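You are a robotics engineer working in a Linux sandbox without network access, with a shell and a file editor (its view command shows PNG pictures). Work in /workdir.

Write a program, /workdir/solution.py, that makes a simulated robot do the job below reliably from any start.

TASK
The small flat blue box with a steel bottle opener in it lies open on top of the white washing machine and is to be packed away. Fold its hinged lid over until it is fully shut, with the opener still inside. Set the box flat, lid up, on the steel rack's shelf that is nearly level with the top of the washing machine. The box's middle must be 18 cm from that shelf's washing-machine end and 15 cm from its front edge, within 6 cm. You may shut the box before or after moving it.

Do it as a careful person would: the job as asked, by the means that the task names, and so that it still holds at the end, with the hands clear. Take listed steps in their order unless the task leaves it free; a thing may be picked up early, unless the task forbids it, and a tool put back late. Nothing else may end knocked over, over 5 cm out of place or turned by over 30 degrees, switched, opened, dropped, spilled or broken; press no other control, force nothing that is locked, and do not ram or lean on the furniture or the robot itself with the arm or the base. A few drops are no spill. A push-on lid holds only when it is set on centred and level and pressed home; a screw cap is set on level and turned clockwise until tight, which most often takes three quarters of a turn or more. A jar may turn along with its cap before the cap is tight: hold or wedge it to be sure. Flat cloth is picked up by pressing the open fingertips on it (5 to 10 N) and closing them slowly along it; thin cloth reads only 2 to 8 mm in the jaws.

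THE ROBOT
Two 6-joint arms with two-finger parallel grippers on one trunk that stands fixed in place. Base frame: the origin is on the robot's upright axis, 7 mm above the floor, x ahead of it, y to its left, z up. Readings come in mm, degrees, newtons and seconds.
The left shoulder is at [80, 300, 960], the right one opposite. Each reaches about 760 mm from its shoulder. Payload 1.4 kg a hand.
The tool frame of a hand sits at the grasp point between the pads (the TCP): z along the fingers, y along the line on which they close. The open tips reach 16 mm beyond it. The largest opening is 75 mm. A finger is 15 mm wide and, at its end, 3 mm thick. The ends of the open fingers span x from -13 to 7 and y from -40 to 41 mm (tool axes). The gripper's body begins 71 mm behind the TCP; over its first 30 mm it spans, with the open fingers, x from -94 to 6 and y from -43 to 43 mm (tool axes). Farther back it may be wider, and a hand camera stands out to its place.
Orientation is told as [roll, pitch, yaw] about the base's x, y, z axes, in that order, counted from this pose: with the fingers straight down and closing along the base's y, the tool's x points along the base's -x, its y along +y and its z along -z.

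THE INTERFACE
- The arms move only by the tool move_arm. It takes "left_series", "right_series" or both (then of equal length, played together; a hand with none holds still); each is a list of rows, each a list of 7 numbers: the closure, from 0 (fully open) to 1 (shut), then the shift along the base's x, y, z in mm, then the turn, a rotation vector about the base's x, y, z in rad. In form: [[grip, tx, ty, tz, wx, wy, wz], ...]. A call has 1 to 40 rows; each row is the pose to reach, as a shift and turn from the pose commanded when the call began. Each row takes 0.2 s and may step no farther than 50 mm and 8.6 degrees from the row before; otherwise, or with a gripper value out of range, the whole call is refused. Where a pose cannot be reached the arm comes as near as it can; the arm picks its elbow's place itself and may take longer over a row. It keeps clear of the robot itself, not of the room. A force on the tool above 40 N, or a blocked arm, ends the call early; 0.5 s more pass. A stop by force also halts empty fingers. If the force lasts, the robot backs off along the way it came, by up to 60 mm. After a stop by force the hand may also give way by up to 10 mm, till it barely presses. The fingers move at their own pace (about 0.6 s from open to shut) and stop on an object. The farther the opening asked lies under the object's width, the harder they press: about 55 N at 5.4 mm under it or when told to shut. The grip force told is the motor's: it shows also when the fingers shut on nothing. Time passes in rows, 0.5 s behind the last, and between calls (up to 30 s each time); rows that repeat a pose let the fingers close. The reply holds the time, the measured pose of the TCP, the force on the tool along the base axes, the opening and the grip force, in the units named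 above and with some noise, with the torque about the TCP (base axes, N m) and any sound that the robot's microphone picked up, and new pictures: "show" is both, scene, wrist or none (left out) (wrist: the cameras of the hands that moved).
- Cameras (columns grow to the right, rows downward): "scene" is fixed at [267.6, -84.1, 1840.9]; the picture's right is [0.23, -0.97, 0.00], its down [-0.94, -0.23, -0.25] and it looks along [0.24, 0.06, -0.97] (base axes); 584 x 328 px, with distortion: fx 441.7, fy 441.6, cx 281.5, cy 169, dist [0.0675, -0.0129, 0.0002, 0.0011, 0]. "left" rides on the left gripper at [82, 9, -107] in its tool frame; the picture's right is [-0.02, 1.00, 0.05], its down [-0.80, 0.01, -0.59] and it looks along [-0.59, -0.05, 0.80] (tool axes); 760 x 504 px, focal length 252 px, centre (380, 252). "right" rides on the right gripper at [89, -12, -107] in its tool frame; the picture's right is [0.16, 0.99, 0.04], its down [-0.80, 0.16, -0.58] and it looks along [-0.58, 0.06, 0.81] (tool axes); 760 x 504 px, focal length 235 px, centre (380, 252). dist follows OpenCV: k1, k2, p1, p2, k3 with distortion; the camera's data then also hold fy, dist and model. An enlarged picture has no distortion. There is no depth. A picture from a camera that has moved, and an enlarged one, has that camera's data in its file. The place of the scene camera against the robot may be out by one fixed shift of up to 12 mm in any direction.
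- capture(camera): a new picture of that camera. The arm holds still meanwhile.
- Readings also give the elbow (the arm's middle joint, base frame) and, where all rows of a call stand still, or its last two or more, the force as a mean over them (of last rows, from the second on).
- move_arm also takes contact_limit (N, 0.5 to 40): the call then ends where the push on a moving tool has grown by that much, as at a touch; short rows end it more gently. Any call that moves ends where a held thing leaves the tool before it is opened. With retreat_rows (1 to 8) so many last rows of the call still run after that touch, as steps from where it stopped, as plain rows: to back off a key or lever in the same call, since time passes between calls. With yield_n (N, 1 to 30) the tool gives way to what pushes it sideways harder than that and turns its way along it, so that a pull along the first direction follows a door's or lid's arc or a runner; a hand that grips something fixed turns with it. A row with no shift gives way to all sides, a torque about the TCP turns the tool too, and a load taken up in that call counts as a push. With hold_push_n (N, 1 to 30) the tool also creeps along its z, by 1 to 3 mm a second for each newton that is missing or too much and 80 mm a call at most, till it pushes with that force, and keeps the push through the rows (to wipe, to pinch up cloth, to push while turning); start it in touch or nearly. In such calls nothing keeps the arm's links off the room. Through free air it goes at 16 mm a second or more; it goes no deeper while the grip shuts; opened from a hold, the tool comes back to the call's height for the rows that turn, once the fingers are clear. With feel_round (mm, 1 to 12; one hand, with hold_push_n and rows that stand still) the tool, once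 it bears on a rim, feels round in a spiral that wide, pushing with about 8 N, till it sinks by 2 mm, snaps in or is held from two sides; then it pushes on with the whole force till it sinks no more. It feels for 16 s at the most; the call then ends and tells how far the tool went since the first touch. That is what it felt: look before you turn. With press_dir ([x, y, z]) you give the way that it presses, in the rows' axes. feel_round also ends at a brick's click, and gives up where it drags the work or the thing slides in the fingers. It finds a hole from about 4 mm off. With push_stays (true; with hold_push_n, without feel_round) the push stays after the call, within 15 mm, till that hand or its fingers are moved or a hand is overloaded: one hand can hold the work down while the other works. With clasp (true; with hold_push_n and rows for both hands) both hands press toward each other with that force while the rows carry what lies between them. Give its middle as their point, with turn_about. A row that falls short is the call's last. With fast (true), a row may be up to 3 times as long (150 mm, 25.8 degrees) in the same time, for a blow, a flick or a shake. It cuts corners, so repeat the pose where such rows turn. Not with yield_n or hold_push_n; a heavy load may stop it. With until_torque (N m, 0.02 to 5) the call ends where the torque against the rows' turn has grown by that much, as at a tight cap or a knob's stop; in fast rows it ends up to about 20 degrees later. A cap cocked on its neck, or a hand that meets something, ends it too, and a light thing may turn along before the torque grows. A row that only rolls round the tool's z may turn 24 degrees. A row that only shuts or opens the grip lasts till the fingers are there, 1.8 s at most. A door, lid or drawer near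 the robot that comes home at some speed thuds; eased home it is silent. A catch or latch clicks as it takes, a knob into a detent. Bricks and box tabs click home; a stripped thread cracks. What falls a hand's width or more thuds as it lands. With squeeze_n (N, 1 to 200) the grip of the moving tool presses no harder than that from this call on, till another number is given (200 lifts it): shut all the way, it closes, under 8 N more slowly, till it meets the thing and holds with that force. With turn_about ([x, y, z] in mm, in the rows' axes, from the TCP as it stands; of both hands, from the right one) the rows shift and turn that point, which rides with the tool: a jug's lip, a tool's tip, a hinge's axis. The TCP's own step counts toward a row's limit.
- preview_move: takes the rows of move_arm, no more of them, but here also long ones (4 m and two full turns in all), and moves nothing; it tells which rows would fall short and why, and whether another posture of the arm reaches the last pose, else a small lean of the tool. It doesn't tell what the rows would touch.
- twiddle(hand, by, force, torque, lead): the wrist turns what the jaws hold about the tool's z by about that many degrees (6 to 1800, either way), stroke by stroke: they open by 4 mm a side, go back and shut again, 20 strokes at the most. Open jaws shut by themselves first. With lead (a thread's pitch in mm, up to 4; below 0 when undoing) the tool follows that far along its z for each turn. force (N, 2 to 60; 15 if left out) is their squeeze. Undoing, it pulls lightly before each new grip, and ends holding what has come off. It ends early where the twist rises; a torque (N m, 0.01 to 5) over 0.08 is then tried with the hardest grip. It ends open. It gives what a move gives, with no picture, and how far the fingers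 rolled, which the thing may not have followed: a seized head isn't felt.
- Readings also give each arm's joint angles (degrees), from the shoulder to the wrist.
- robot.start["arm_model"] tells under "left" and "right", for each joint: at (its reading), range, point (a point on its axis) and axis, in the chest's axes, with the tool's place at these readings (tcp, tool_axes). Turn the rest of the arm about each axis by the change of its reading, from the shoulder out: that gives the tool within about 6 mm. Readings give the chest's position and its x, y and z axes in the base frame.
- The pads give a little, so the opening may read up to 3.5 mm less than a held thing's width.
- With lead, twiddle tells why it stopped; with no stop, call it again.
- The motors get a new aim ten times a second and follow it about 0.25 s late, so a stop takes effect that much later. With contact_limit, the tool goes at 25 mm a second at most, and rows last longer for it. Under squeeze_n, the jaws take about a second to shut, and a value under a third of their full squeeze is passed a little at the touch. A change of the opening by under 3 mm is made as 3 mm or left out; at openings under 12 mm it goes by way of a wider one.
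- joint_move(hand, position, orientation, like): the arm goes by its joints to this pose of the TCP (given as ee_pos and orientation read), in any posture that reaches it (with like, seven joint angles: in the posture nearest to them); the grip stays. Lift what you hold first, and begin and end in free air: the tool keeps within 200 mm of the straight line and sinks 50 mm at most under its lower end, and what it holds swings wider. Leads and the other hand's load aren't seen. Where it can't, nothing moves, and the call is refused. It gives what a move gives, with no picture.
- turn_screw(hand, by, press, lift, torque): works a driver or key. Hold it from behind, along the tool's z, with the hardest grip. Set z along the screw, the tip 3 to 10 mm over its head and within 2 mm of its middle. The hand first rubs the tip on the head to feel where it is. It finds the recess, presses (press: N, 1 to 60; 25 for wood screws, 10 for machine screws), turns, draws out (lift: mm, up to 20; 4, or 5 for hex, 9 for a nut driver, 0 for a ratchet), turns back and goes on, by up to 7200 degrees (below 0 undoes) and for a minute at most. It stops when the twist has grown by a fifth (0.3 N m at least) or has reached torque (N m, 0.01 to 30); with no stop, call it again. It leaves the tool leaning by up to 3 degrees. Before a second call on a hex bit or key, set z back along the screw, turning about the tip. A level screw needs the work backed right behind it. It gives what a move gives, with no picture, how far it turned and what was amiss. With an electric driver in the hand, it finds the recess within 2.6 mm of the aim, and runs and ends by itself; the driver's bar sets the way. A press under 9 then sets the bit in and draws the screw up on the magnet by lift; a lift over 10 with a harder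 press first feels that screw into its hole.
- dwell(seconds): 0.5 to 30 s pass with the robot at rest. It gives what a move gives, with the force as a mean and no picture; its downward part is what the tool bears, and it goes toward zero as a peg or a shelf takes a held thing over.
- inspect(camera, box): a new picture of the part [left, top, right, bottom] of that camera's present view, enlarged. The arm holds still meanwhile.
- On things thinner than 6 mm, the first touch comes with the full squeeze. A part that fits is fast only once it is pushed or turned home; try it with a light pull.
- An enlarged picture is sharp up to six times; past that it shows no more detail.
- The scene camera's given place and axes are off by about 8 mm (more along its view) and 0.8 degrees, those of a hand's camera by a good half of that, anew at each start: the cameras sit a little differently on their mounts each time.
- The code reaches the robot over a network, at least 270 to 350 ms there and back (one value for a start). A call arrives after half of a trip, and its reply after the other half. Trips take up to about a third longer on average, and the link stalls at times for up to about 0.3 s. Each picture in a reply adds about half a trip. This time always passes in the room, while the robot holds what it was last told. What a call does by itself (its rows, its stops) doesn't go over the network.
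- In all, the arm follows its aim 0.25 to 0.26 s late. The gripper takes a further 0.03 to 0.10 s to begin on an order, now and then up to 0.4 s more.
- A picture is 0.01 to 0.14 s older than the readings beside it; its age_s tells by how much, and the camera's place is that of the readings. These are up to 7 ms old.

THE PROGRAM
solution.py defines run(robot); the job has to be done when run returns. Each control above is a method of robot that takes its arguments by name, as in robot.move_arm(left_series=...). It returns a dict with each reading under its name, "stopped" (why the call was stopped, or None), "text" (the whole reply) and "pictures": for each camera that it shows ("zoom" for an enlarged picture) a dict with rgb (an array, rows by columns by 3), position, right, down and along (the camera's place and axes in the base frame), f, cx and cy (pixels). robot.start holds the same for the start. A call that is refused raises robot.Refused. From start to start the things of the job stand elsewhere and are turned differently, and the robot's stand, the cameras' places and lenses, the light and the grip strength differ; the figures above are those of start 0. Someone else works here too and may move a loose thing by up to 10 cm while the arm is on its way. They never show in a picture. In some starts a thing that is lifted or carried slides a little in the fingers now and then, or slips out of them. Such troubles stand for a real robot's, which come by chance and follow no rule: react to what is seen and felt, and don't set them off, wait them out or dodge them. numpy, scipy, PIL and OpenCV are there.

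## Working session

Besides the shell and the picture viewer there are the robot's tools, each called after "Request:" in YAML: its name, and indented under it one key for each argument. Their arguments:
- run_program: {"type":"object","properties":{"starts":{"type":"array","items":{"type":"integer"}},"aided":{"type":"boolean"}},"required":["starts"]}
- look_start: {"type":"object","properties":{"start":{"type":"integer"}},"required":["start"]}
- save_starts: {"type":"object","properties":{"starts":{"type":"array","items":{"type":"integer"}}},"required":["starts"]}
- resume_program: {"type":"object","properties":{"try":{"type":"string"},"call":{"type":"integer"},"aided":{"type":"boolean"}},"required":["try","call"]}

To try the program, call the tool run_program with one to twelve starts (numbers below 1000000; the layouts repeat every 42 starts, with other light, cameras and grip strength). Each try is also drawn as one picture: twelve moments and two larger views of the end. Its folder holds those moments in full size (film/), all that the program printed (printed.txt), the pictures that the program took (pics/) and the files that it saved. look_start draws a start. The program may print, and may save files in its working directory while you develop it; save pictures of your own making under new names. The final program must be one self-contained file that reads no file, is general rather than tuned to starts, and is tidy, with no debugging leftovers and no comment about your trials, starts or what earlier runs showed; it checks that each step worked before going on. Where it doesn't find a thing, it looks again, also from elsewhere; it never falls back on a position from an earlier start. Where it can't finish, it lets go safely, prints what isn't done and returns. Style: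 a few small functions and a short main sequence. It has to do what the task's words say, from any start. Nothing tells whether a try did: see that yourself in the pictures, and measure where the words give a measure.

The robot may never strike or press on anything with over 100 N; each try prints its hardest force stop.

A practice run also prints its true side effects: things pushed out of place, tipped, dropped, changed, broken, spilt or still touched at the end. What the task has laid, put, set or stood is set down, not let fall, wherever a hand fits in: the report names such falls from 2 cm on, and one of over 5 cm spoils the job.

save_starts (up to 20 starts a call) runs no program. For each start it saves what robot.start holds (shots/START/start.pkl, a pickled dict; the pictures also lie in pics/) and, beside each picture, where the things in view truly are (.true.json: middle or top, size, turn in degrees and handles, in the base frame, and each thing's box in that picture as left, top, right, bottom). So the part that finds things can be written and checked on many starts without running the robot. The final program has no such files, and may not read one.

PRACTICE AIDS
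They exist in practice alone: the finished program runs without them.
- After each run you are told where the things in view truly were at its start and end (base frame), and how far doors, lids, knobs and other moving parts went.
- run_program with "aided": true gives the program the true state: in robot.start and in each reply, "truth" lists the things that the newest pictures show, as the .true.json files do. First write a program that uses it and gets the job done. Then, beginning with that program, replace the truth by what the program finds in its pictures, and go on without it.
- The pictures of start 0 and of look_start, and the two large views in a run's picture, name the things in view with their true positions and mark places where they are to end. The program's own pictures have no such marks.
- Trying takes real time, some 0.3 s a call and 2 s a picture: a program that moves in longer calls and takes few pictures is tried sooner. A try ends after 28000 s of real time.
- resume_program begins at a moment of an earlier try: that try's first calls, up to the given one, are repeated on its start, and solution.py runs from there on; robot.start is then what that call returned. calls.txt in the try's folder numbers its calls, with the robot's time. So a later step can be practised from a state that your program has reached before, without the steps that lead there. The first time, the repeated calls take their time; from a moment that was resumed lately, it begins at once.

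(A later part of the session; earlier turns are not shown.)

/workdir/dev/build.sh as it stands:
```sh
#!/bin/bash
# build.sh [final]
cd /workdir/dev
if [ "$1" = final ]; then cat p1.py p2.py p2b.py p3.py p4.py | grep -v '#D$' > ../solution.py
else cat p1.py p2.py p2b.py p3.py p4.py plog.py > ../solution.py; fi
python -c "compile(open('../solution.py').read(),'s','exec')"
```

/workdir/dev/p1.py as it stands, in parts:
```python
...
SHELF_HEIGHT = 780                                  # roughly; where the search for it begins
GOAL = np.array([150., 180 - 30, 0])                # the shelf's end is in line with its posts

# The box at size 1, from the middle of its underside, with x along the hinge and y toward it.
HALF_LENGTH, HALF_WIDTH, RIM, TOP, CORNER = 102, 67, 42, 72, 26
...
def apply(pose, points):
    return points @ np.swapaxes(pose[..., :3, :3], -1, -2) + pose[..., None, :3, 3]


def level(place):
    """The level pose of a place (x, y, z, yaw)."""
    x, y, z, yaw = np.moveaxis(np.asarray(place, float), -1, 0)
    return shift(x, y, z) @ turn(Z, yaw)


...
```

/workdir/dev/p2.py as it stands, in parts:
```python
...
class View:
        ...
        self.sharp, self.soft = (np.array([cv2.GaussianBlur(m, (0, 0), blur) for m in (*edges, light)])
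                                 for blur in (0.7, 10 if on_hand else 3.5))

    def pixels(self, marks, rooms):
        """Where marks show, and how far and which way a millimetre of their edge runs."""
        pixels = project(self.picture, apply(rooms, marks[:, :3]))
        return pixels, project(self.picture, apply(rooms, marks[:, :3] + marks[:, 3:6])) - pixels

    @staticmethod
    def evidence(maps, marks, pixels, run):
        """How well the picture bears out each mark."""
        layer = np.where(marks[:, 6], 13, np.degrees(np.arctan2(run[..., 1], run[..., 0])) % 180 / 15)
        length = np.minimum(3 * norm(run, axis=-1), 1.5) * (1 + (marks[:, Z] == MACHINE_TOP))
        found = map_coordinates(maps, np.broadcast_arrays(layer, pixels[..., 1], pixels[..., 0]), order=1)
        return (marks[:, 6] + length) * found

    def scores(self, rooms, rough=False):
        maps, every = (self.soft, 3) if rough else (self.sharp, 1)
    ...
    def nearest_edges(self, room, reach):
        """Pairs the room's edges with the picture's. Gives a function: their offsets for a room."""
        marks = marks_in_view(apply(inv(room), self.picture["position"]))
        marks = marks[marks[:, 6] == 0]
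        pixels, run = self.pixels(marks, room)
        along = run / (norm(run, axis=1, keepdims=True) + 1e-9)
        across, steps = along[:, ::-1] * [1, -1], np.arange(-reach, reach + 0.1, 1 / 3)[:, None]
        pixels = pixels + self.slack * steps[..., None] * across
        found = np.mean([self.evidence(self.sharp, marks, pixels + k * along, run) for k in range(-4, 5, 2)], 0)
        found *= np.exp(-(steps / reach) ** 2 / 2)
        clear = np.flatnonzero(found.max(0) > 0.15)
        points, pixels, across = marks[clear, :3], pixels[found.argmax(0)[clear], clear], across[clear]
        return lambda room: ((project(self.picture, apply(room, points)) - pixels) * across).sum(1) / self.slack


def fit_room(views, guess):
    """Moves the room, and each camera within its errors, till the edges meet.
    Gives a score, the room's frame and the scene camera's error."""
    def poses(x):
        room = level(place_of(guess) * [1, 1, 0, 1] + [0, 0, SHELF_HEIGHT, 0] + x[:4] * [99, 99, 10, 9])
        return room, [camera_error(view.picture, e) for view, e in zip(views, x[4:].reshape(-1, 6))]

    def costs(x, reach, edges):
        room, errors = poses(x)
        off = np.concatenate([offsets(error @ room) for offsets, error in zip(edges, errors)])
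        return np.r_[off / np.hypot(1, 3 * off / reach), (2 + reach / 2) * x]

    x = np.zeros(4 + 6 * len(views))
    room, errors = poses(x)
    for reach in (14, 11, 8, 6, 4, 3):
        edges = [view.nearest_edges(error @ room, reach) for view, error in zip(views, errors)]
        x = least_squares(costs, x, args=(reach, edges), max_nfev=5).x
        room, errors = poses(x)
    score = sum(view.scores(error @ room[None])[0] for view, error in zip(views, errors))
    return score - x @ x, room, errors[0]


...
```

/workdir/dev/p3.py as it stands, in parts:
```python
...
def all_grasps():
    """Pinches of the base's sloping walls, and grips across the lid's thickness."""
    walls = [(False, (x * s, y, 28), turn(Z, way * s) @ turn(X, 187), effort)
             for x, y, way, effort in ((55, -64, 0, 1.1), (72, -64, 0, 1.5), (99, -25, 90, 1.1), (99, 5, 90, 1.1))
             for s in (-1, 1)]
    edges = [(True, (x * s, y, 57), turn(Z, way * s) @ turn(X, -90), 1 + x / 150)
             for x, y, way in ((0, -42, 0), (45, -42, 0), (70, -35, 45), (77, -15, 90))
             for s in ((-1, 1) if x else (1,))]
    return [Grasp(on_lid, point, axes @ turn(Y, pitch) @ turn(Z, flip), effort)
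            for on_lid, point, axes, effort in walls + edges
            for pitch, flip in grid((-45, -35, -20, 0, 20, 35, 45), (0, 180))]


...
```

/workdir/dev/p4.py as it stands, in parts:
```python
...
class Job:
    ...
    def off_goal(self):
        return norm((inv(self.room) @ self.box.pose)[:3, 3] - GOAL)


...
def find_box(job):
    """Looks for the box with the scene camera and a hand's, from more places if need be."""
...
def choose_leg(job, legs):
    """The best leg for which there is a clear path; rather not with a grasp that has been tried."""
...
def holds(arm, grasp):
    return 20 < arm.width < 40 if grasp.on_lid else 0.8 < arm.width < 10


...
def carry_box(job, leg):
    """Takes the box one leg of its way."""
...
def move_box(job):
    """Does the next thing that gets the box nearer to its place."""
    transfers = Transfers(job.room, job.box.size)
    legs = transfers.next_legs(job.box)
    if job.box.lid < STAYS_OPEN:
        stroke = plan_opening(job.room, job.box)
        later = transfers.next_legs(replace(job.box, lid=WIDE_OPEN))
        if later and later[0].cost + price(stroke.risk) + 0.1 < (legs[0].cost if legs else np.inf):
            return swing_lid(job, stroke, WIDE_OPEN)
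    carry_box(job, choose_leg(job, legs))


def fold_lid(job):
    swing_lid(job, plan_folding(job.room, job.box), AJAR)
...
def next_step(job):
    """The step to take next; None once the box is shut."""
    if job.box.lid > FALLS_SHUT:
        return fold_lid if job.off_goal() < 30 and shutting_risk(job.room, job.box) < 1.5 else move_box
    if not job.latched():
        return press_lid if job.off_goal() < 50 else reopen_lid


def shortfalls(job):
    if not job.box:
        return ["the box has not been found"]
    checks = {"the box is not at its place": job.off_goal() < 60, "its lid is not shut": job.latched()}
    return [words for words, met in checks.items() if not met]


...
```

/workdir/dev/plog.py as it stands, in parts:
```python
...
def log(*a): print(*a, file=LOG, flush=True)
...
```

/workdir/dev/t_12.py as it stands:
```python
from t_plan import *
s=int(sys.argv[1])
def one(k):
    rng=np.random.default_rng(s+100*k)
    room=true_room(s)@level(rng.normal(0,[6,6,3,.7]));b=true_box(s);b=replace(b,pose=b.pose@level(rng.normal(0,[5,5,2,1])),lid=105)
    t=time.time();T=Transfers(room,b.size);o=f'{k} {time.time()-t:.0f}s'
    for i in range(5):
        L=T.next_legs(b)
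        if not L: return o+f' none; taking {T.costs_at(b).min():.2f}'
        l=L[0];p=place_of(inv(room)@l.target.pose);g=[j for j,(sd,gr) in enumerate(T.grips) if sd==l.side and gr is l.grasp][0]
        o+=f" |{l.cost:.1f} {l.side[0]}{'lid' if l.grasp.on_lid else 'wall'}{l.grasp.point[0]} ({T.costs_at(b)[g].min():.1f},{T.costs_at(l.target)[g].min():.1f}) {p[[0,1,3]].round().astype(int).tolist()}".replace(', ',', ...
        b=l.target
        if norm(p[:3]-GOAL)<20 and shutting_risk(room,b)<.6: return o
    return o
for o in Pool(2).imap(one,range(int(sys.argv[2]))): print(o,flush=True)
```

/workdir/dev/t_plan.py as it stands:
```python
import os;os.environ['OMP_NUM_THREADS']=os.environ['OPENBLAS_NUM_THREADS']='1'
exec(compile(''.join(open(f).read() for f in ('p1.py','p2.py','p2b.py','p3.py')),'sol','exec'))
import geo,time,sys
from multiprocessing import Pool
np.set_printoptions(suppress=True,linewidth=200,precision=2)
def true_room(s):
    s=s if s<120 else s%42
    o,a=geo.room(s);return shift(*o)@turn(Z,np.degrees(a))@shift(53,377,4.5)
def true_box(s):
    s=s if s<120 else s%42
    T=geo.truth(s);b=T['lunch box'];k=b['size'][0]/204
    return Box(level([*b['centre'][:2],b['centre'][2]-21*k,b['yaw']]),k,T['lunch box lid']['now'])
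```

```bash
cd /workdir/dev && python rep.py 031; for s in 222 180; do echo == $s; grep -v '^  ' ../runs/031_start$s/log.txt | ./lg; done
```

```text
180 roomerr [-4.6 -5.1 -0.4  0.6] end [136. 158.  -1.  -2.] -0.0 legs ['rwall', 'rlid', 'lwall', 'lwall', 'llid'] min match 0.47
   tilt 101 6 12
   tilt 104 13 7
216 roomerr [ 2.2  0.6  0.4 -0. ] end [150. 132.  -1.  -1.] -0.0 legs ['lwall', 'llid', 'llid'] min match 0.55
   tilt 57 2 10
   tilt 60 12 7
   at release 62 [  2.   1. -11.  -3.] tilt 6
222 roomerr [ -6.2 -15.9  -1.4   1.9] end [ 134.  155.   -1. -136.] -0.0 legs ['rwall', 'rlid', 'lwall', 'lwall'] min match 0.63
   at release 30 [ 30. -14. -35.   2.] tilt 3
226 roomerr [ 4.3  5.7 -2.6 -0.6] end [144. 134.  -1.   1.] -0.0 legs ['lwall', 'llid'] min match 0.66
251 roomerr [-2.  -0.9  2.   0.9] end [119. 185.  -2. -34.] -0.0 legs ['llid', 'rlid', 'lwall', 'llid'] min match 0.46
264 roomerr [-0.6 -5.5  0.3  0.7] end [144. 150.  -1.  -2.] -0.0 legs ['rwall', 'rlid', 'lwall', 'llid'] min match 0.62
== 222
room [283 255 773 49 ] box (array([152 , -243.2, 70.1, -157]), 'ERR [-6 -11 -0 0] -0 t 0')
STEP find_box
4 scene lead 0.33 [151 -243 70 -158 ] size 1.043 lid 76 match 0.85 stray 0.00 ERR [-6 -12 -0 -0 ] 0 t 0
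9 afar lead 0.47 [165 -244 69 -158] size 1.043 lid 75 match 0.89 stray 0.00 ERR [3 -2 -0 -0] -0 t 0
STEP move_box
11 close [174 -247 69 -159] size 1.043 lid 75 match 0.93 stray 0.00 ERR [12 2 -0 -1] -0 t 0
16 close [173 -243 69 -160] size 1.043 lid 106 match 0.63 stray 0.00 ERR [8 4 -0 -2] 0 t 0
STEP move_box
LEG right wall [72 -64 28] 9.33 [120 -150 70 -135] q [46 63 42 30 -10 -20]
20 close [174 -246 69 -159] size 1.043 lid 104 match 0.71 stray 0.00 ERR [11 3 -1 -1] -0 t 0
23 close [175 -245 68 -159] size 1.043 lid 104 match 0.74 stray 0.00 ERR [11 4 -1 -1] -0 t 0
26 gripped ERR [-2 27 -6 12] -0 t 3 
29 lifted ERR [3 28 3 13] 0 t 3 [-0 -1 -2]
SETBACK the box is not in the jaws
STEP find_box
38 scene lead 0.45 [99 -245 70 -170] size 1.050 lid 105 match 0.91 stray 0.00 ERR [-3 -11 0 0] -0 t 0
43 afar lead 0.03 [89 -238 70 -170] size 1.051 lid 105 match 0.49 stray 0.00 ERR [-16 -14 0 0] 0 t 0
46 afar lead 0.34 [112 -244 69 -170] size 1.049 lid 105 match 0.81 stray 0.00 ERR [4 -1 -0 0] -0 t 0
STEP move_box
LEG right lid [70 -35 57] 8.62 [210 -150 70 -180] q [24 45 74 -18 -36 8 ]
50 close [122 -239 68 -168] size 1.049 lid 105 match 1.00 stray 0.00 ERR [6 9 -1 2] 0 t 0
53 close [125 -234 67 -168] size 1.049 lid 105 match 0.99 stray 0.00 ERR [5 15 -2 2] 0 t 0
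56 gripped ERR [19 22 -5 -2] 0 t 2 
59 lifted ERR [27 36 -6 -1] 0 t 3 [-2 -2 -2]
61 over ERR [25 25 3 -3 ] 0 t 3 [-3 -6 -5]
62 down ERR [28 15 -3 -4 ] 0 t 2 [-4 0 -2]
66 close [200 -143 69 -176] size 1.049 lid 106 match 0.97 stray 0.00 ERR [17 13 -1 -1] 0 t 0
STEP move_box
LEG left wall [-99 -25 28] 6.88 [162 138 0 -135] q [21 45 71 40 40 47]
72 close [187 -150 68 -172] size 1.049 lid 106 match 0.92 stray 0.00 ERR [14 -1 -1 2] 1 t 0
76 close [184 -151 67 -171] size 1.049 lid 106 match 0.82 stray 0.00 ERR [13 -4 -2 3] 0 t 0
80 gripped ERR [10 -10 -2 4] 0 t 0 
83 lifted ERR [8 -27 30 7] 0 t 4 [-1 -0 1]
SETBACK the box is not in the jaws
STEP find_box
92 scene lead 0.22 [174 -116 70 -177] size 1.060 lid 105 match 0.77 stray 0.00 ERR [-6 -6 0 0] -0 t 0
97 afar lead 0.47 [187 -113 69 -177] size 1.057 lid 105 match 0.83 stray 0.00 ERR [-0 4 -0 0] 0 t 0
STEP move_box
LEG left wall [-99 5 28] 7.16 [162 138 0 -135] q [20 44 73 40 40 48]
102 close [185 -126 68 -175] size 1.056 lid 105 match 0.85 stray 0.00 ERR [7 -5 -1 2] 0 t 0
106 close [186 -129 67 -175] size 1.056 lid 106 match 0.96 stray 0.00 ERR [10 -6 -2 2] 0 t 0
109 gripped ERR [6 -12 -2 2] 0 t 0 
112 lifted ERR [17 -23 0 5] 0 t 2 [-0 -0 -0]
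115 over ERR [15 -7 9 3 ] 0 t 2 [0 0 -2]
116 down ERR [17 -7 -1 3 ] 0 t 1 [-2 -0 5]
120 close [167 145 -1 -134] size 1.057 lid 106 match 0.75 stray 0.00 ERR [15 1 -1 3] 0 t 0
STEP fold_lid
124 close [158 154 -2 -134] size 1.056 lid 106 match 0.94 stray 0.00 ERR [2 1 -2 3] 0 t 0
SETBACK the box is not in view
STEP find_box
132 scene lead 0.21 [136 162 0 -136] size 1.057 lid 3 match 0.81 stray 0.00 ERR [-17 -9 0 1] 0 t 0
134 afar lead 0.45 [155 162 -2 -137 ] size 1.056 lid 3 match 0.86 stray 0.00 ERR [-4 4 -2 1] 0 t 0
STEP press_lid
137 close [157 161 -3 -134] size 1.055 lid 3 match 0.92 stray 0.00 ERR [-2 5 -3 3] 0 t 0
force 20
146 close [157 160 -4 -133] size 1.055 lid 1 match 0.88 stray 0.00 ERR [-2 4 -4 4] 1 t 0
== 180
room [285 266 774 47] box (array([158.3, -239 , 70 , -156]), 'ERR [-4 0 0 0] -0 t 0')
STEP find_box
4 scene lead 0.29 [157 -239 70 -156] size 1.028 lid 76 match 0.81 stray 0.00 ERR [-4 -0 0 -0] 0 t 0
9 afar lead 0.46 [161 -242 70 -156] size 1.028 lid 74 match 0.87 stray 0.00 ERR [0 0 0 -0] -0 t 0
STEP move_box
11 close [165 -246 69 -158] size 1.028 lid 74 match 0.92 stray 0.00 ERR [6 0 0 -1] -0 t 0
17 close [165 -243 69 -158] size 1.028 lid 106 match 0.78 stray 0.00 ERR [2 3 0 -2] 0 t 0
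STEP move_box
LEG right wall [72 -64 28] 6.83 [120 -150 70 -150] q [46 61 45 28 -10 -20]
21 close [166 -245 69 -158] size 1.028 lid 104 match 0.80 stray 0.00 ERR [5 2 0 -1] -0 t 0
24 close [167 -243 69 -158] size 1.027 lid 104 match 0.83 stray 0.00 ERR [4 5 -0 -1] -1 t 0
27 gripped ERR [-2 24 -2 11] -1 t 1 
30 lifted ERR [3 28 3 12] 0 t 2 [-2 -1 0]
32 over ERR [1 30 7 10] 0 t 2 [-5 -7 -4 ]
33 down ERR [5 23 -1 10] 0 t 1 [-6 -3 2]
37 close [106 -162 69 -160] size 1.028 lid 104 match 0.79 stray 0.00 ERR [4 5 0 -0] -1 t 0
STEP move_box
LEG right lid [70 -35 57] 6.05 [210 -150 70 -180] q [31 45 74 -17 -36 6]
41 close [111 -160 69 -161] size 1.027 lid 105 match 1.00 stray 0.00 ERR [7 10 -0 -0] -0 t 0
44 close [114 -158 69 -161] size 1.027 lid 105 match 1.00 stray 0.00 ERR [7 13 -0 -0] 0 t 0
47 gripped ERR [8 14 -1 -1] 0 t 0 
50 lifted ERR [17 24 -1 -2] 0 t 1 [-1 -1 -1]
52 over ERR [17 20 7 -2] 0 t 3 [-1 -6 -5]
53 down ERR [20 9 -1 -3] 0 t 1 [-2 -0 -0 ]
57 close [205 -148 69 -179] size 1.028 lid 105 match 0.99 stray 0.00 ERR [15 7 0 -2] -0 t 0
STEP move_box
LEG left wall [-99 -25 28] 4.34 [340 205 0 -15] q [21 51 59 49 41 52]
63 close [190 -147 69 -175 ] size 1.027 lid 106 match 0.86 stray 0.00 ERR [5 -2 -0 1] 0 t 0
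66 close [186 -146 68 -174] size 1.027 lid 106 match 0.93 stray 0.00 ERR [2 -5 -0 2] 1 t 0
69 gripped ERR [7 -7 -1 5] 1 t 0 
SETBACK the box is not in the jaws
STEP find_box
78 scene lead 0.23 [179 -126 70 174] size 1.056 lid 105 match 0.72 stray 0.00 ERR [-6 -0 1 0 ] -0 t 0
83 afar lead 0.41 [190 -128 69 174] size 1.056 lid 105 match 0.78 stray 0.00 ERR [2 6 0 0] -0 t 0
STEP move_box
LEG left wall [-99 -25 28] 4.70 [340 295 0 0] q [21 53 55 57 43 61]
88 close [179 -138 68 175] size 1.056 lid 106 match 0.85 stray 0.00 ERR [2 -8 -0 1] 1 t 0
92 close [177 -137 68 176] size 1.056 lid 107 match 0.82 stray 0.00 ERR [0 -9 -0 2] 2 t 0
97 gripped ERR [3 -7 -0 2] 2 t 0 
99 lifted ERR [-0 -24 7 5] 0 t 2 [1 0 -5 ]
103 over ERR [-1 21 18 4] 0 t 13 [-6 -6 -1]
104 down ERR [4 7 -7 4] 0 t 7 [-11 5 17]
108 close [338 297 -0 -2] size 1.056 lid 105 match 0.99 stray 0.00 ERR [0 9 0 2] 0 t 0
STEP move_box
LEG left lid [0 -42 57] 2.93 [162 138 0 0] q [80 46 54 55 30 24]
112 close [343 272 -1 -1] size 1.056 lid 108 match 0.47 stray 0.00 ERR [21 -3 -0 3 ] 2 t 0
116 close [340 270 -1 -1] size 1.056 lid 107 match 0.59 stray 0.00 ERR [21 -7 -0 3] 2 t 0
119 gripped ERR [17 -3 -3 2] 2 t 2 
121 lifted ERR [35 -15 -4 3] 0 t 1 [-0 0 -0]
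124 over ERR [14 2 -7 2] 0 t 2 [-0 0 -2]
125 down ERR [25 1 -2 2] 0 t 2 [-8 0 -3]
129 close [154 140 -1 1] size 1.056 lid 106 match 0.68 stray 0.00 ERR [18 -3 -0 4 ] 0 t 0
STEP fold_lid
133 close [162 142 -0 0] size 1.056 lid 107 match 0.83 stray 0.00 ERR [22 4 -0 2] 2 t 0
138 close [160 147 -0 1 ] size 1.056 lid 2 match 0.75 stray 0.00 ERR [17 6 0 3] -0 t 0
STEP press_lid
141 close [141 156 -2 1] size 1.056 lid 1 match 1.00 stray 0.00 ERR [-2 -1 -1 3] -1 t 0
force 24
151 close [139 160 -3 1] size 1.056 lid -1 match 0.98 stray 0.00 ERR [-6 -0 -2 4] -1 t 0
```

View /workdir/runs/031_start222/film.png

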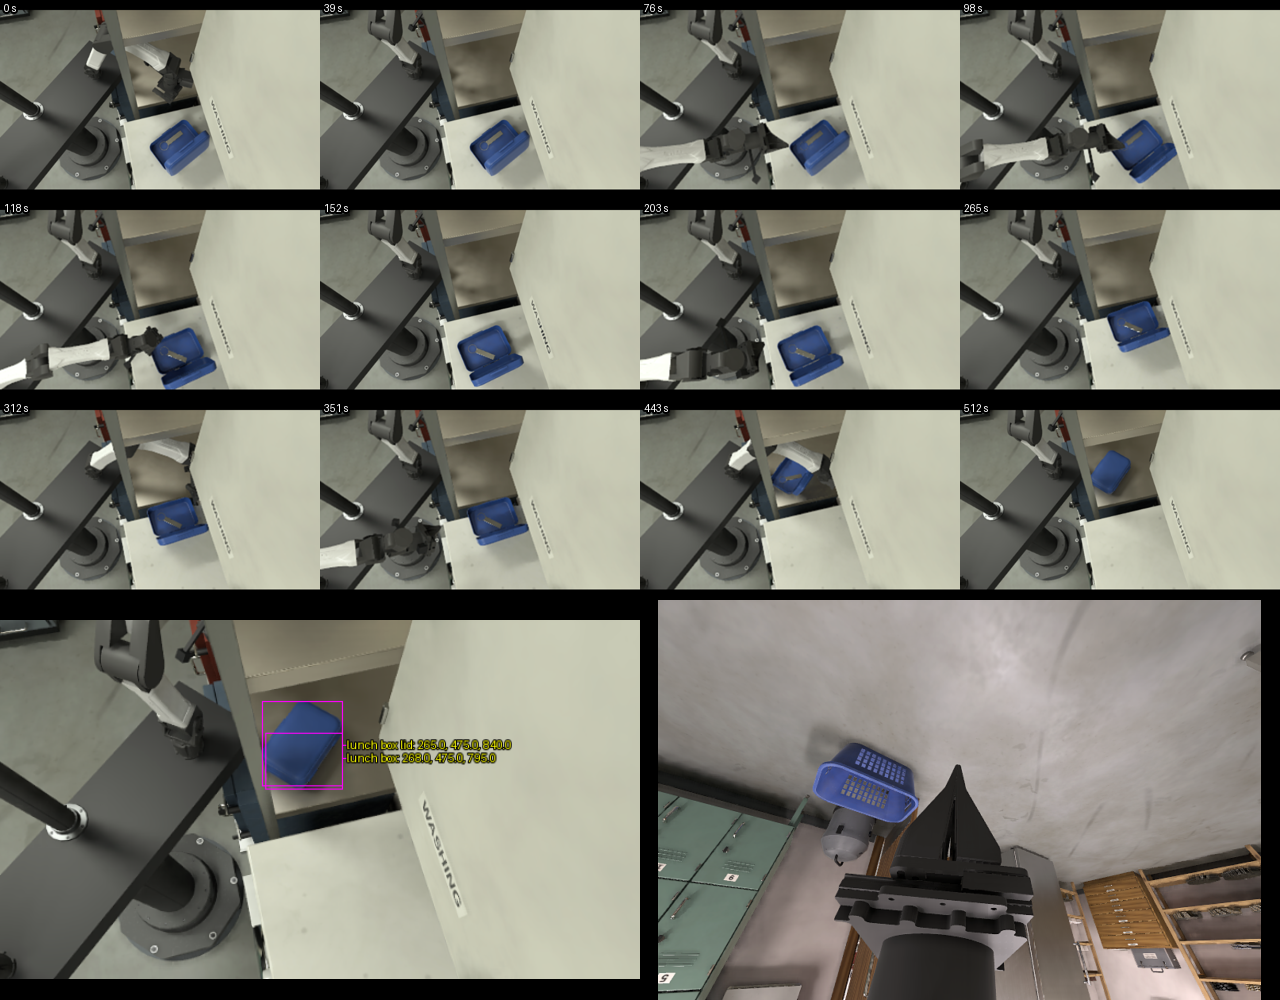

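```bash
cd /workdir/dev; for s in 251 216; do echo == $s; grep -v '^  ' ../runs/031_start$s/log.txt | ./lg | tail -24; done; grep -E '^  (2[5-9]|3[0-2]|8[0-5]) ' ../runs/031_start222/log.txt | ./lg
```

```text
== 251
LEG left wall [-55 -64 28] 4.74 [120 -195 70 -60] q [-29 42 72 52 -33 -57]
76 close [29 -275 68 -16] size 0.958 lid 104 match 0.67 stray 0.00 ERR [5 5 1 -0] -1 t 0
79 close [32 -271 66 -16] size 0.958 lid 103 match 0.74 stray 0.00 ERR [4 10 0 -0] -1 t 0
82 gripped ERR [4 7 0 -0] -1 t 0 
85 lifted ERR [6 23 -0 0] 0 t 2 [0 -1 2]
87 over ERR [9 0 -1 -1] 0 t 3 [-3 -0 -3]
88 down ERR [13 5 1 -0] 0 t 1 [-8 -4 -4]
92 close [110 -189 67 -60 ] size 0.958 lid 104 match 0.57 stray 0.00 ERR [3 1 1 -0] -1 t 0
STEP move_box
LEG left lid [-77 -15 57] 2.46 [150 150 0 -30] q [37 1 134 -16 47 7]
97 close [107 -204 65 -62] size 0.957 lid 106 match 0.90 stray 0.00 ERR [12 -10 -0 -2] 0 t 0
100 close [105 -208 64 -63] size 0.957 lid 106 match 0.92 stray 0.00 ERR [14 -14 -1 -3] 1 t 0
103 gripped ERR [33 -2 -5 3] 1 t 3 
106 lifted ERR [45 -13 -8 0] 0 t 2 [-0 -0 -0]
109 over ERR [42 10 13 4] 0 t 4 [0 0 0]
110 down ERR [42 1 0 2] 0 t 2 [-1 4 9]
114 close [137 156 0 -35] size 0.958 lid 106 match 0.99 stray 0.00 ERR [28 -5 4 -0] 0 t 0
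STEP fold_lid
118 close [130 154 1 -34] size 0.958 lid 106 match 0.93 stray 0.00 ERR [25 -12 4 0] 1 t 0
123 close [125 157 0 -34] size 0.958 lid 3 match 0.89 stray 0.00 ERR [19 -14 4 0] 0 t 0
STEP press_lid
126 close [125 166 -0 -34] size 0.957 lid 4 match 0.81 stray 0.00 ERR [12 -8 2 -0] 1 t 0
force 24
136 close [120 168 -2 -34] size 0.957 lid -1 match 0.79 stray 0.00 ERR [8 -11 1 -0 ] -0 t 0
== 216
56 lifted ERR [1 3 2 2] 0 t 2 [0 1 0 ]
59 over ERR [25 44 4 6] 0 t 12 [0 -1 -1]
60 down ERR [16 37 -11 7] 0 t 7 [-1 4 11]
65 close [116 158 0 -38] size 1.018 lid 105 match 0.99 stray 0.00 ERR [-13 14 1 2] 0 t 0
SETBACK the box has moved
STEP find_box
68 scene lead 0.01 [164 167 1 -127] size 1.256 lid 3 match 0.44 stray 0.00 ERR [10 58 2 -87] -101 t 0
72 afar lead 0.21 [117 146 2 -40] size 1.016 lid 105 match 0.68 stray 0.00 ERR [-3 8 3 0] 0 t 0
STEP move_box
LEG left lid [0 -42 57] 1.78 [150 150 0 0] q [76 21 95 52 46 54]
76 close [116 155 1 -39] size 1.016 lid 104 match 0.70 stray 0.00 ERR [-11 13 3 0] -0 t 0
78 close [116 157 2 -40] size 1.016 lid 105 match 0.68 stray 0.00 ERR [-12 14 3 0] 0 t 0
81 gripped ERR [-12 15 3 0] 0 t 0 
84 lifted ERR [-22 22 3 0] 0 t 1 [-0 1 -0]
86 over ERR [-9 23 11 1] 0 t 3 [-0 0 -1 ]
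87 down ERR [-11 11 0 0] 0 t 1 [-1 5 10]
91 close [151 160 1 0 ] size 1.016 lid 104 match 0.68 stray 0.00 ERR [-18 19 2 0] -0 t 0
STEP fold_lid
95 close [146 161 1 -0] size 1.016 lid 104 match 0.60 stray 0.00 ERR [-22 16 2 0] -0 t 0
99 close [145 162 1 -0] size 1.016 lid 3 match 0.95 stray 0.00 ERR [-24 15 3 0] 0 t 0
STEP press_lid
101 close [156 150 2 0] size 1.016 lid 3 match 0.72 stray 0.00 ERR [-8 17 3 1] 0 t 0
force 16
109 close [153 145 2 0] size 1.016 lid -1 match 0.73 stray 0.00 ERR [-5 12 3 1] -0 t 0
 25 t116 r n3 lag [2 -1 9] dq [-0 -1 0 -0 -0 -0] F [1 0 0] w 43 
 26 t118 r n4 lag [3 -1 9] dq [-0 -1 0 0 0 -0] F [-3 -5 0] w 7 
 27 t121 r n12 lag [-13 -10 -41] dq [-0 2 1 3 -0 1] F [-1 -2 -4] w 7 
 28 t123 r n5 lag [-12 -11 -45] dq [-0 3 -0 4 -1 1] F [8 9 -2] w 7 
 30 t128 r n22 lag [35 -16 -2] dq [-0 0 0 -4 13 15] F [0 -1 -0] w 0 stopped in row 12 (right hand): the held thing left the tool; the commanded pose is now the measured o
 31 t130 r n4 lag [0 -0 0 ] dq [-0 0 0 0 0 0 ] F [-0 -1 -0] w 0 
 32 t131 r n2 lag [0 0 0] dq [0 0 0 0 0 0] F [-0 -0 0] w 0 
 80 t302 l n4 lag [-1 -1 -0] dq [-0 -0 0 -0 -0 0] F [-4 -2 1] w 2 
 81 t306 l n14 lag [-2 0 -10] dq [-0 0 1 -0 -2 -0] F [-3 -3 -2] w 2 
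 82 t307 l n2 lag [-3 -0 -8] dq [-0 -0 1 -0 -1 -0 ] F [-5 -4 -2] w 2 
 84 t310 l n21 lag [143 -149 24] dq [-26 3 -10 -8 -3 -22 ] F [1 0 0] w 0 stopped in row 5 (left hand): the held thing left the tool; the commanded pose is now the measure
 85 t311 l n4 lag [0 0 0] dq [0 0 0 0 0 0] F [0 1 1] w 0 
```

```bash
cd /workdir/dev && grep -A4 'LEG.*\[-\? *-\?72' ../runs/031_start{226,264}/log.txt -h| grep -v '^  ' | ./lg; grep -h gripped ../runs/031_start{226,264}/log.txt | ./lg; for s in 180 264 226; do n=$(grep -m1 gripped ../runs/031_start$s/log.txt | cut -d' ' -f1); grep -E "^  ($n|$((n+1))|$((n+4))|$((n+6))) " ../runs/031_start$s/log.txt | sed 's/.* w / w /'; done;  sed -i 's/(72, -64, 0, 1.5)/(72, -64, 10, 1.8)/' p3.py; python t_12.py 12 8
```

```text
LEG left wall [-72 -64 28] 4.25 [165 -150 70 -30] q [-32 45 73 28 -33 -30]
26 close [111 -277 73 -28] size 0.980 lid 105 match 0.87 stray 0.00 ERR [8 -2 1 -0] 0 t 0
--
LEG right wall [72 -64 28] 6.46 [120 -150 70 -150] q [46 62 44 29 -10 -20 ]
20 close [162 -244 68 -159] size 1.026 lid 105 match 0.78 stray 0.00 ERR [6 0 0 -2] 0 t 0
32 gripped ERR [12 -4 3 -1] -0 t 0 
55 gripped ERR [7 5 1 -2] -0 t 1 
27 gripped ERR [-3 28 -4 15] -1 t 2 
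56 gripped ERR [15 22 -1 -2] 0 t 1 
79 gripped ERR [11 -10 -0 9] 0 t 0 
100 gripped ERR [8 -5 -1 3] 1 t 2 
 w 7.2   
 w 7.2   
 w 7.2   
 w 7.0   
 w 8.5   
 w 8.5   
 w 8.5   
 w 7.7   
 w 2.3   
 w 2.3   
 w 2.3   
 w 2.3   
0 6s |6.2 rwall55 (0.4,0.4) [120,-150,-150] |4.2 lwall-99 (0.5,0.3) [340,250,-15] |2.0 llid0 (0.1,0.1) [162,150,-15]
1 7s |8.1 rwall72 (1.2,0.2) [120,-150,-150] |4.8 lwall-99 (0.8,0.3) [295,205,-30] |2.4 llid0 (0.1,0.2) [162,150,-15]
2 6s |6.2 rwall55 (0.5,0.4) [120,-150,-150] |4.1 lwall-99 (0.4,0.3) [340,295,0] |2.1 llid0 (0.1,0.1) [162,150,0]
3 6s |6.6 rwall72 (0.7,0.2) [120,-150,-150] |3.9 lwall-99 (0.4,0.3) [340,250,-15] |1.9 llid0 (0.1,0.1) [162,138,0]
4 6s |6.7 rwall55 (1.0,0.3) [120,-150,-150] |4.1 lwall-99 (0.5,0.3) [340,250,-15] |2.0 llid0 (0.1,0.1) [162,138,0]
5 6s |6.9 rwall72 (0.6,0.2) [120,-150,-150] |4.2 lwall-99 (0.6,0.3) [340,205,-15] |2.0 llid0 (0.1,0.0) [162,138,0]
6 6s |6.4 rwall55 (0.8,0.4) [120,-150,-150] |4.0 lwall-99 (0.5,0.3) [340,295,0] |1.9 llid0 (0.1,0.0) [162,138,0]
7 6s |6.9 rwall55 (0.4,0.4) [120,-150,-150] |4.8 lwall-99 (0.6,0.3) [340,205,-15] |2.6 llid0 (0.1,0.1) [162,138,0]
```

```bash
cd /workdir/dev && sed -i 's/(72, -64, 10, 1.8)/(72, -64, 5, 1.8)/' p3.py && sed -i 's/0.8 < arm.width < 10/0.8 < arm.width < 14/' p4.py && cat > t_err.py <<'E'
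from t_plan import *
import glob,re
A={'afar':[],'release':[],'prefold':[]};end=[]
for d in sorted(glob.glob('/workdir/runs/0[2-9][0-9]_*')):
    if int(d.split('/')[-1][:3])<21 or not os.path.exists(d+'/log.txt'): continue
    s=int(d.split('start')[1]);T=[l for l in open(d+'/log.txt').read().splitlines() if not l.startswith('  ')]
    if not T: continue
    room=level(np.array(re.search(r'\[(.*?)\]',T[0])[1].split(),float));R=true_room(s)
    def both(l):
        v=re.findall(r'\[(.*?)\]',l)
        if len(v)<2: return
        p,e=(np.array(x.split(),float) for x in v[:2]);t=apply(inv(R),apply(room,p[:3])[0]-e[:3])[0]
        return p[:2],t[:2]
    for i,l in enumerate(T):
        nx=T[i+1] if i+1<len(T) else ''
        k='afar' if 'afar' in l and nx.startswith('STEP') else 'release' if 'close' in l and nx=='STEP fold_lid' else 'prefold' if T[i-1]=='STEP fold_lid' else None
        if k and both(l): p,t=both(l);A[k].append((norm(p-t),norm(p-GOAL[:2]),norm(t-[147,148])))
    if 'close' in T[-1] and both(T[-1]): end.append(norm(both(T[-1])[1]-[147,148]))
for k,v in A.items(): v=np.array(v);print(k,len(v),np.percentile(v,[50,75,90,97,100],axis=0).T.round().tolist())
print(len(end),np.sort(end).round())
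E
python t_err.py
```

```text
afar 79 [[5.0, 8.0, 12.0, 17.0, 22.0], [381.0, 408.0, 432.0, 439.0, 452.0], [381.0, 405.0, 422.0, 440.0, 449.0]]
release 53 [[12.0, 18.0, 28.0, 32.0, 34.0], [12.0, 18.0, 24.0, 28.0, 34.0], [15.0, 20.0, 33.0, 41.0, 46.0]]
prefold 53 [[11.0, 19.0, 28.0, 33.0, 129.0], [15.0, 21.0, 27.0, 182.0, 422.0], [15.0, 21.0, 37.0, 242.0, 421.0]]
50 [  3.   4.   5.   6.   6.   7.   8.   9.  10.  10.  11.  11.  11.  11.  12.  12.  13.  14.  14.  14.  14.  15.  15.  15.  15.  16.  16.  16.  16.  16.  16.  17.  18.  19.  19.  20.  20.  20.  23.
  26.  31.  33.  33.  33.  35.  38.  45.  46. 356. 439.]
```

```bash
cd /workdir/dev && python - <<'E'
s=open('p4.py').read()
s=s.replace("""    carry_box(job, choose_leg(job, legs))
""","""    carry_box(job, choose_leg(job, legs))
    if job.off_goal() < TOLERANCE:
        find_box(job)       # a second measurement, while the box can still be moved
""")
s=s.replace("job.off_goal() < 30 and","job.off_goal() < TOLERANCE / 2 and").replace("job.off_goal() < 60,","job.off_goal() < TOLERANCE,").replace("job.off_goal() < 50 else","job.off_goal() < TOLERANCE else")
open('p4.py','w').write(s)
s=open('p1.py').read()
s=s.replace("""in line with its posts
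""","""in line with its posts
TOLERANCE = 60
""")
open('p1.py','w').write(s)
s=open('p2.py').read()
a=s.index("    @staticmethod\n    def evidence");b=s.index("def fit_room")
t=s[a:b]
import re
t=re.sub(r'\brun\b','span',t)
t=t.replace("along = span","ahead = span").replace("along[:, ::-1]","ahead[:, ::-1]").replace("k * along","k * ahead")
open('p2.py','w').write(s[:a]+t+s[b:])
E
./build.sh final; awk 'length>120{print FILENAME": "FNR": "length}' ../solution.py; python -m pyflakes ../solution.py 2>&1 | head; python -m pycodestyle --max-line-length=120 ../solution.py 2>&1 | head; ./build.sh; python mock.py 17 20
```

```text
python3.13: No module named pyflakes
python3.13: No module named pycodestyle
17 |rwall99 [120,-195,-60] |llid70 [150,150,-30] sl0.1 sl0.2 The box is packed away. risk 0.11 205s (17)
20 |rwall99 [255,-150,-30] |llid70 [150,150,-30] sl0.1 sl0.2 The box is packed away. risk 0.16 194s (26)
```

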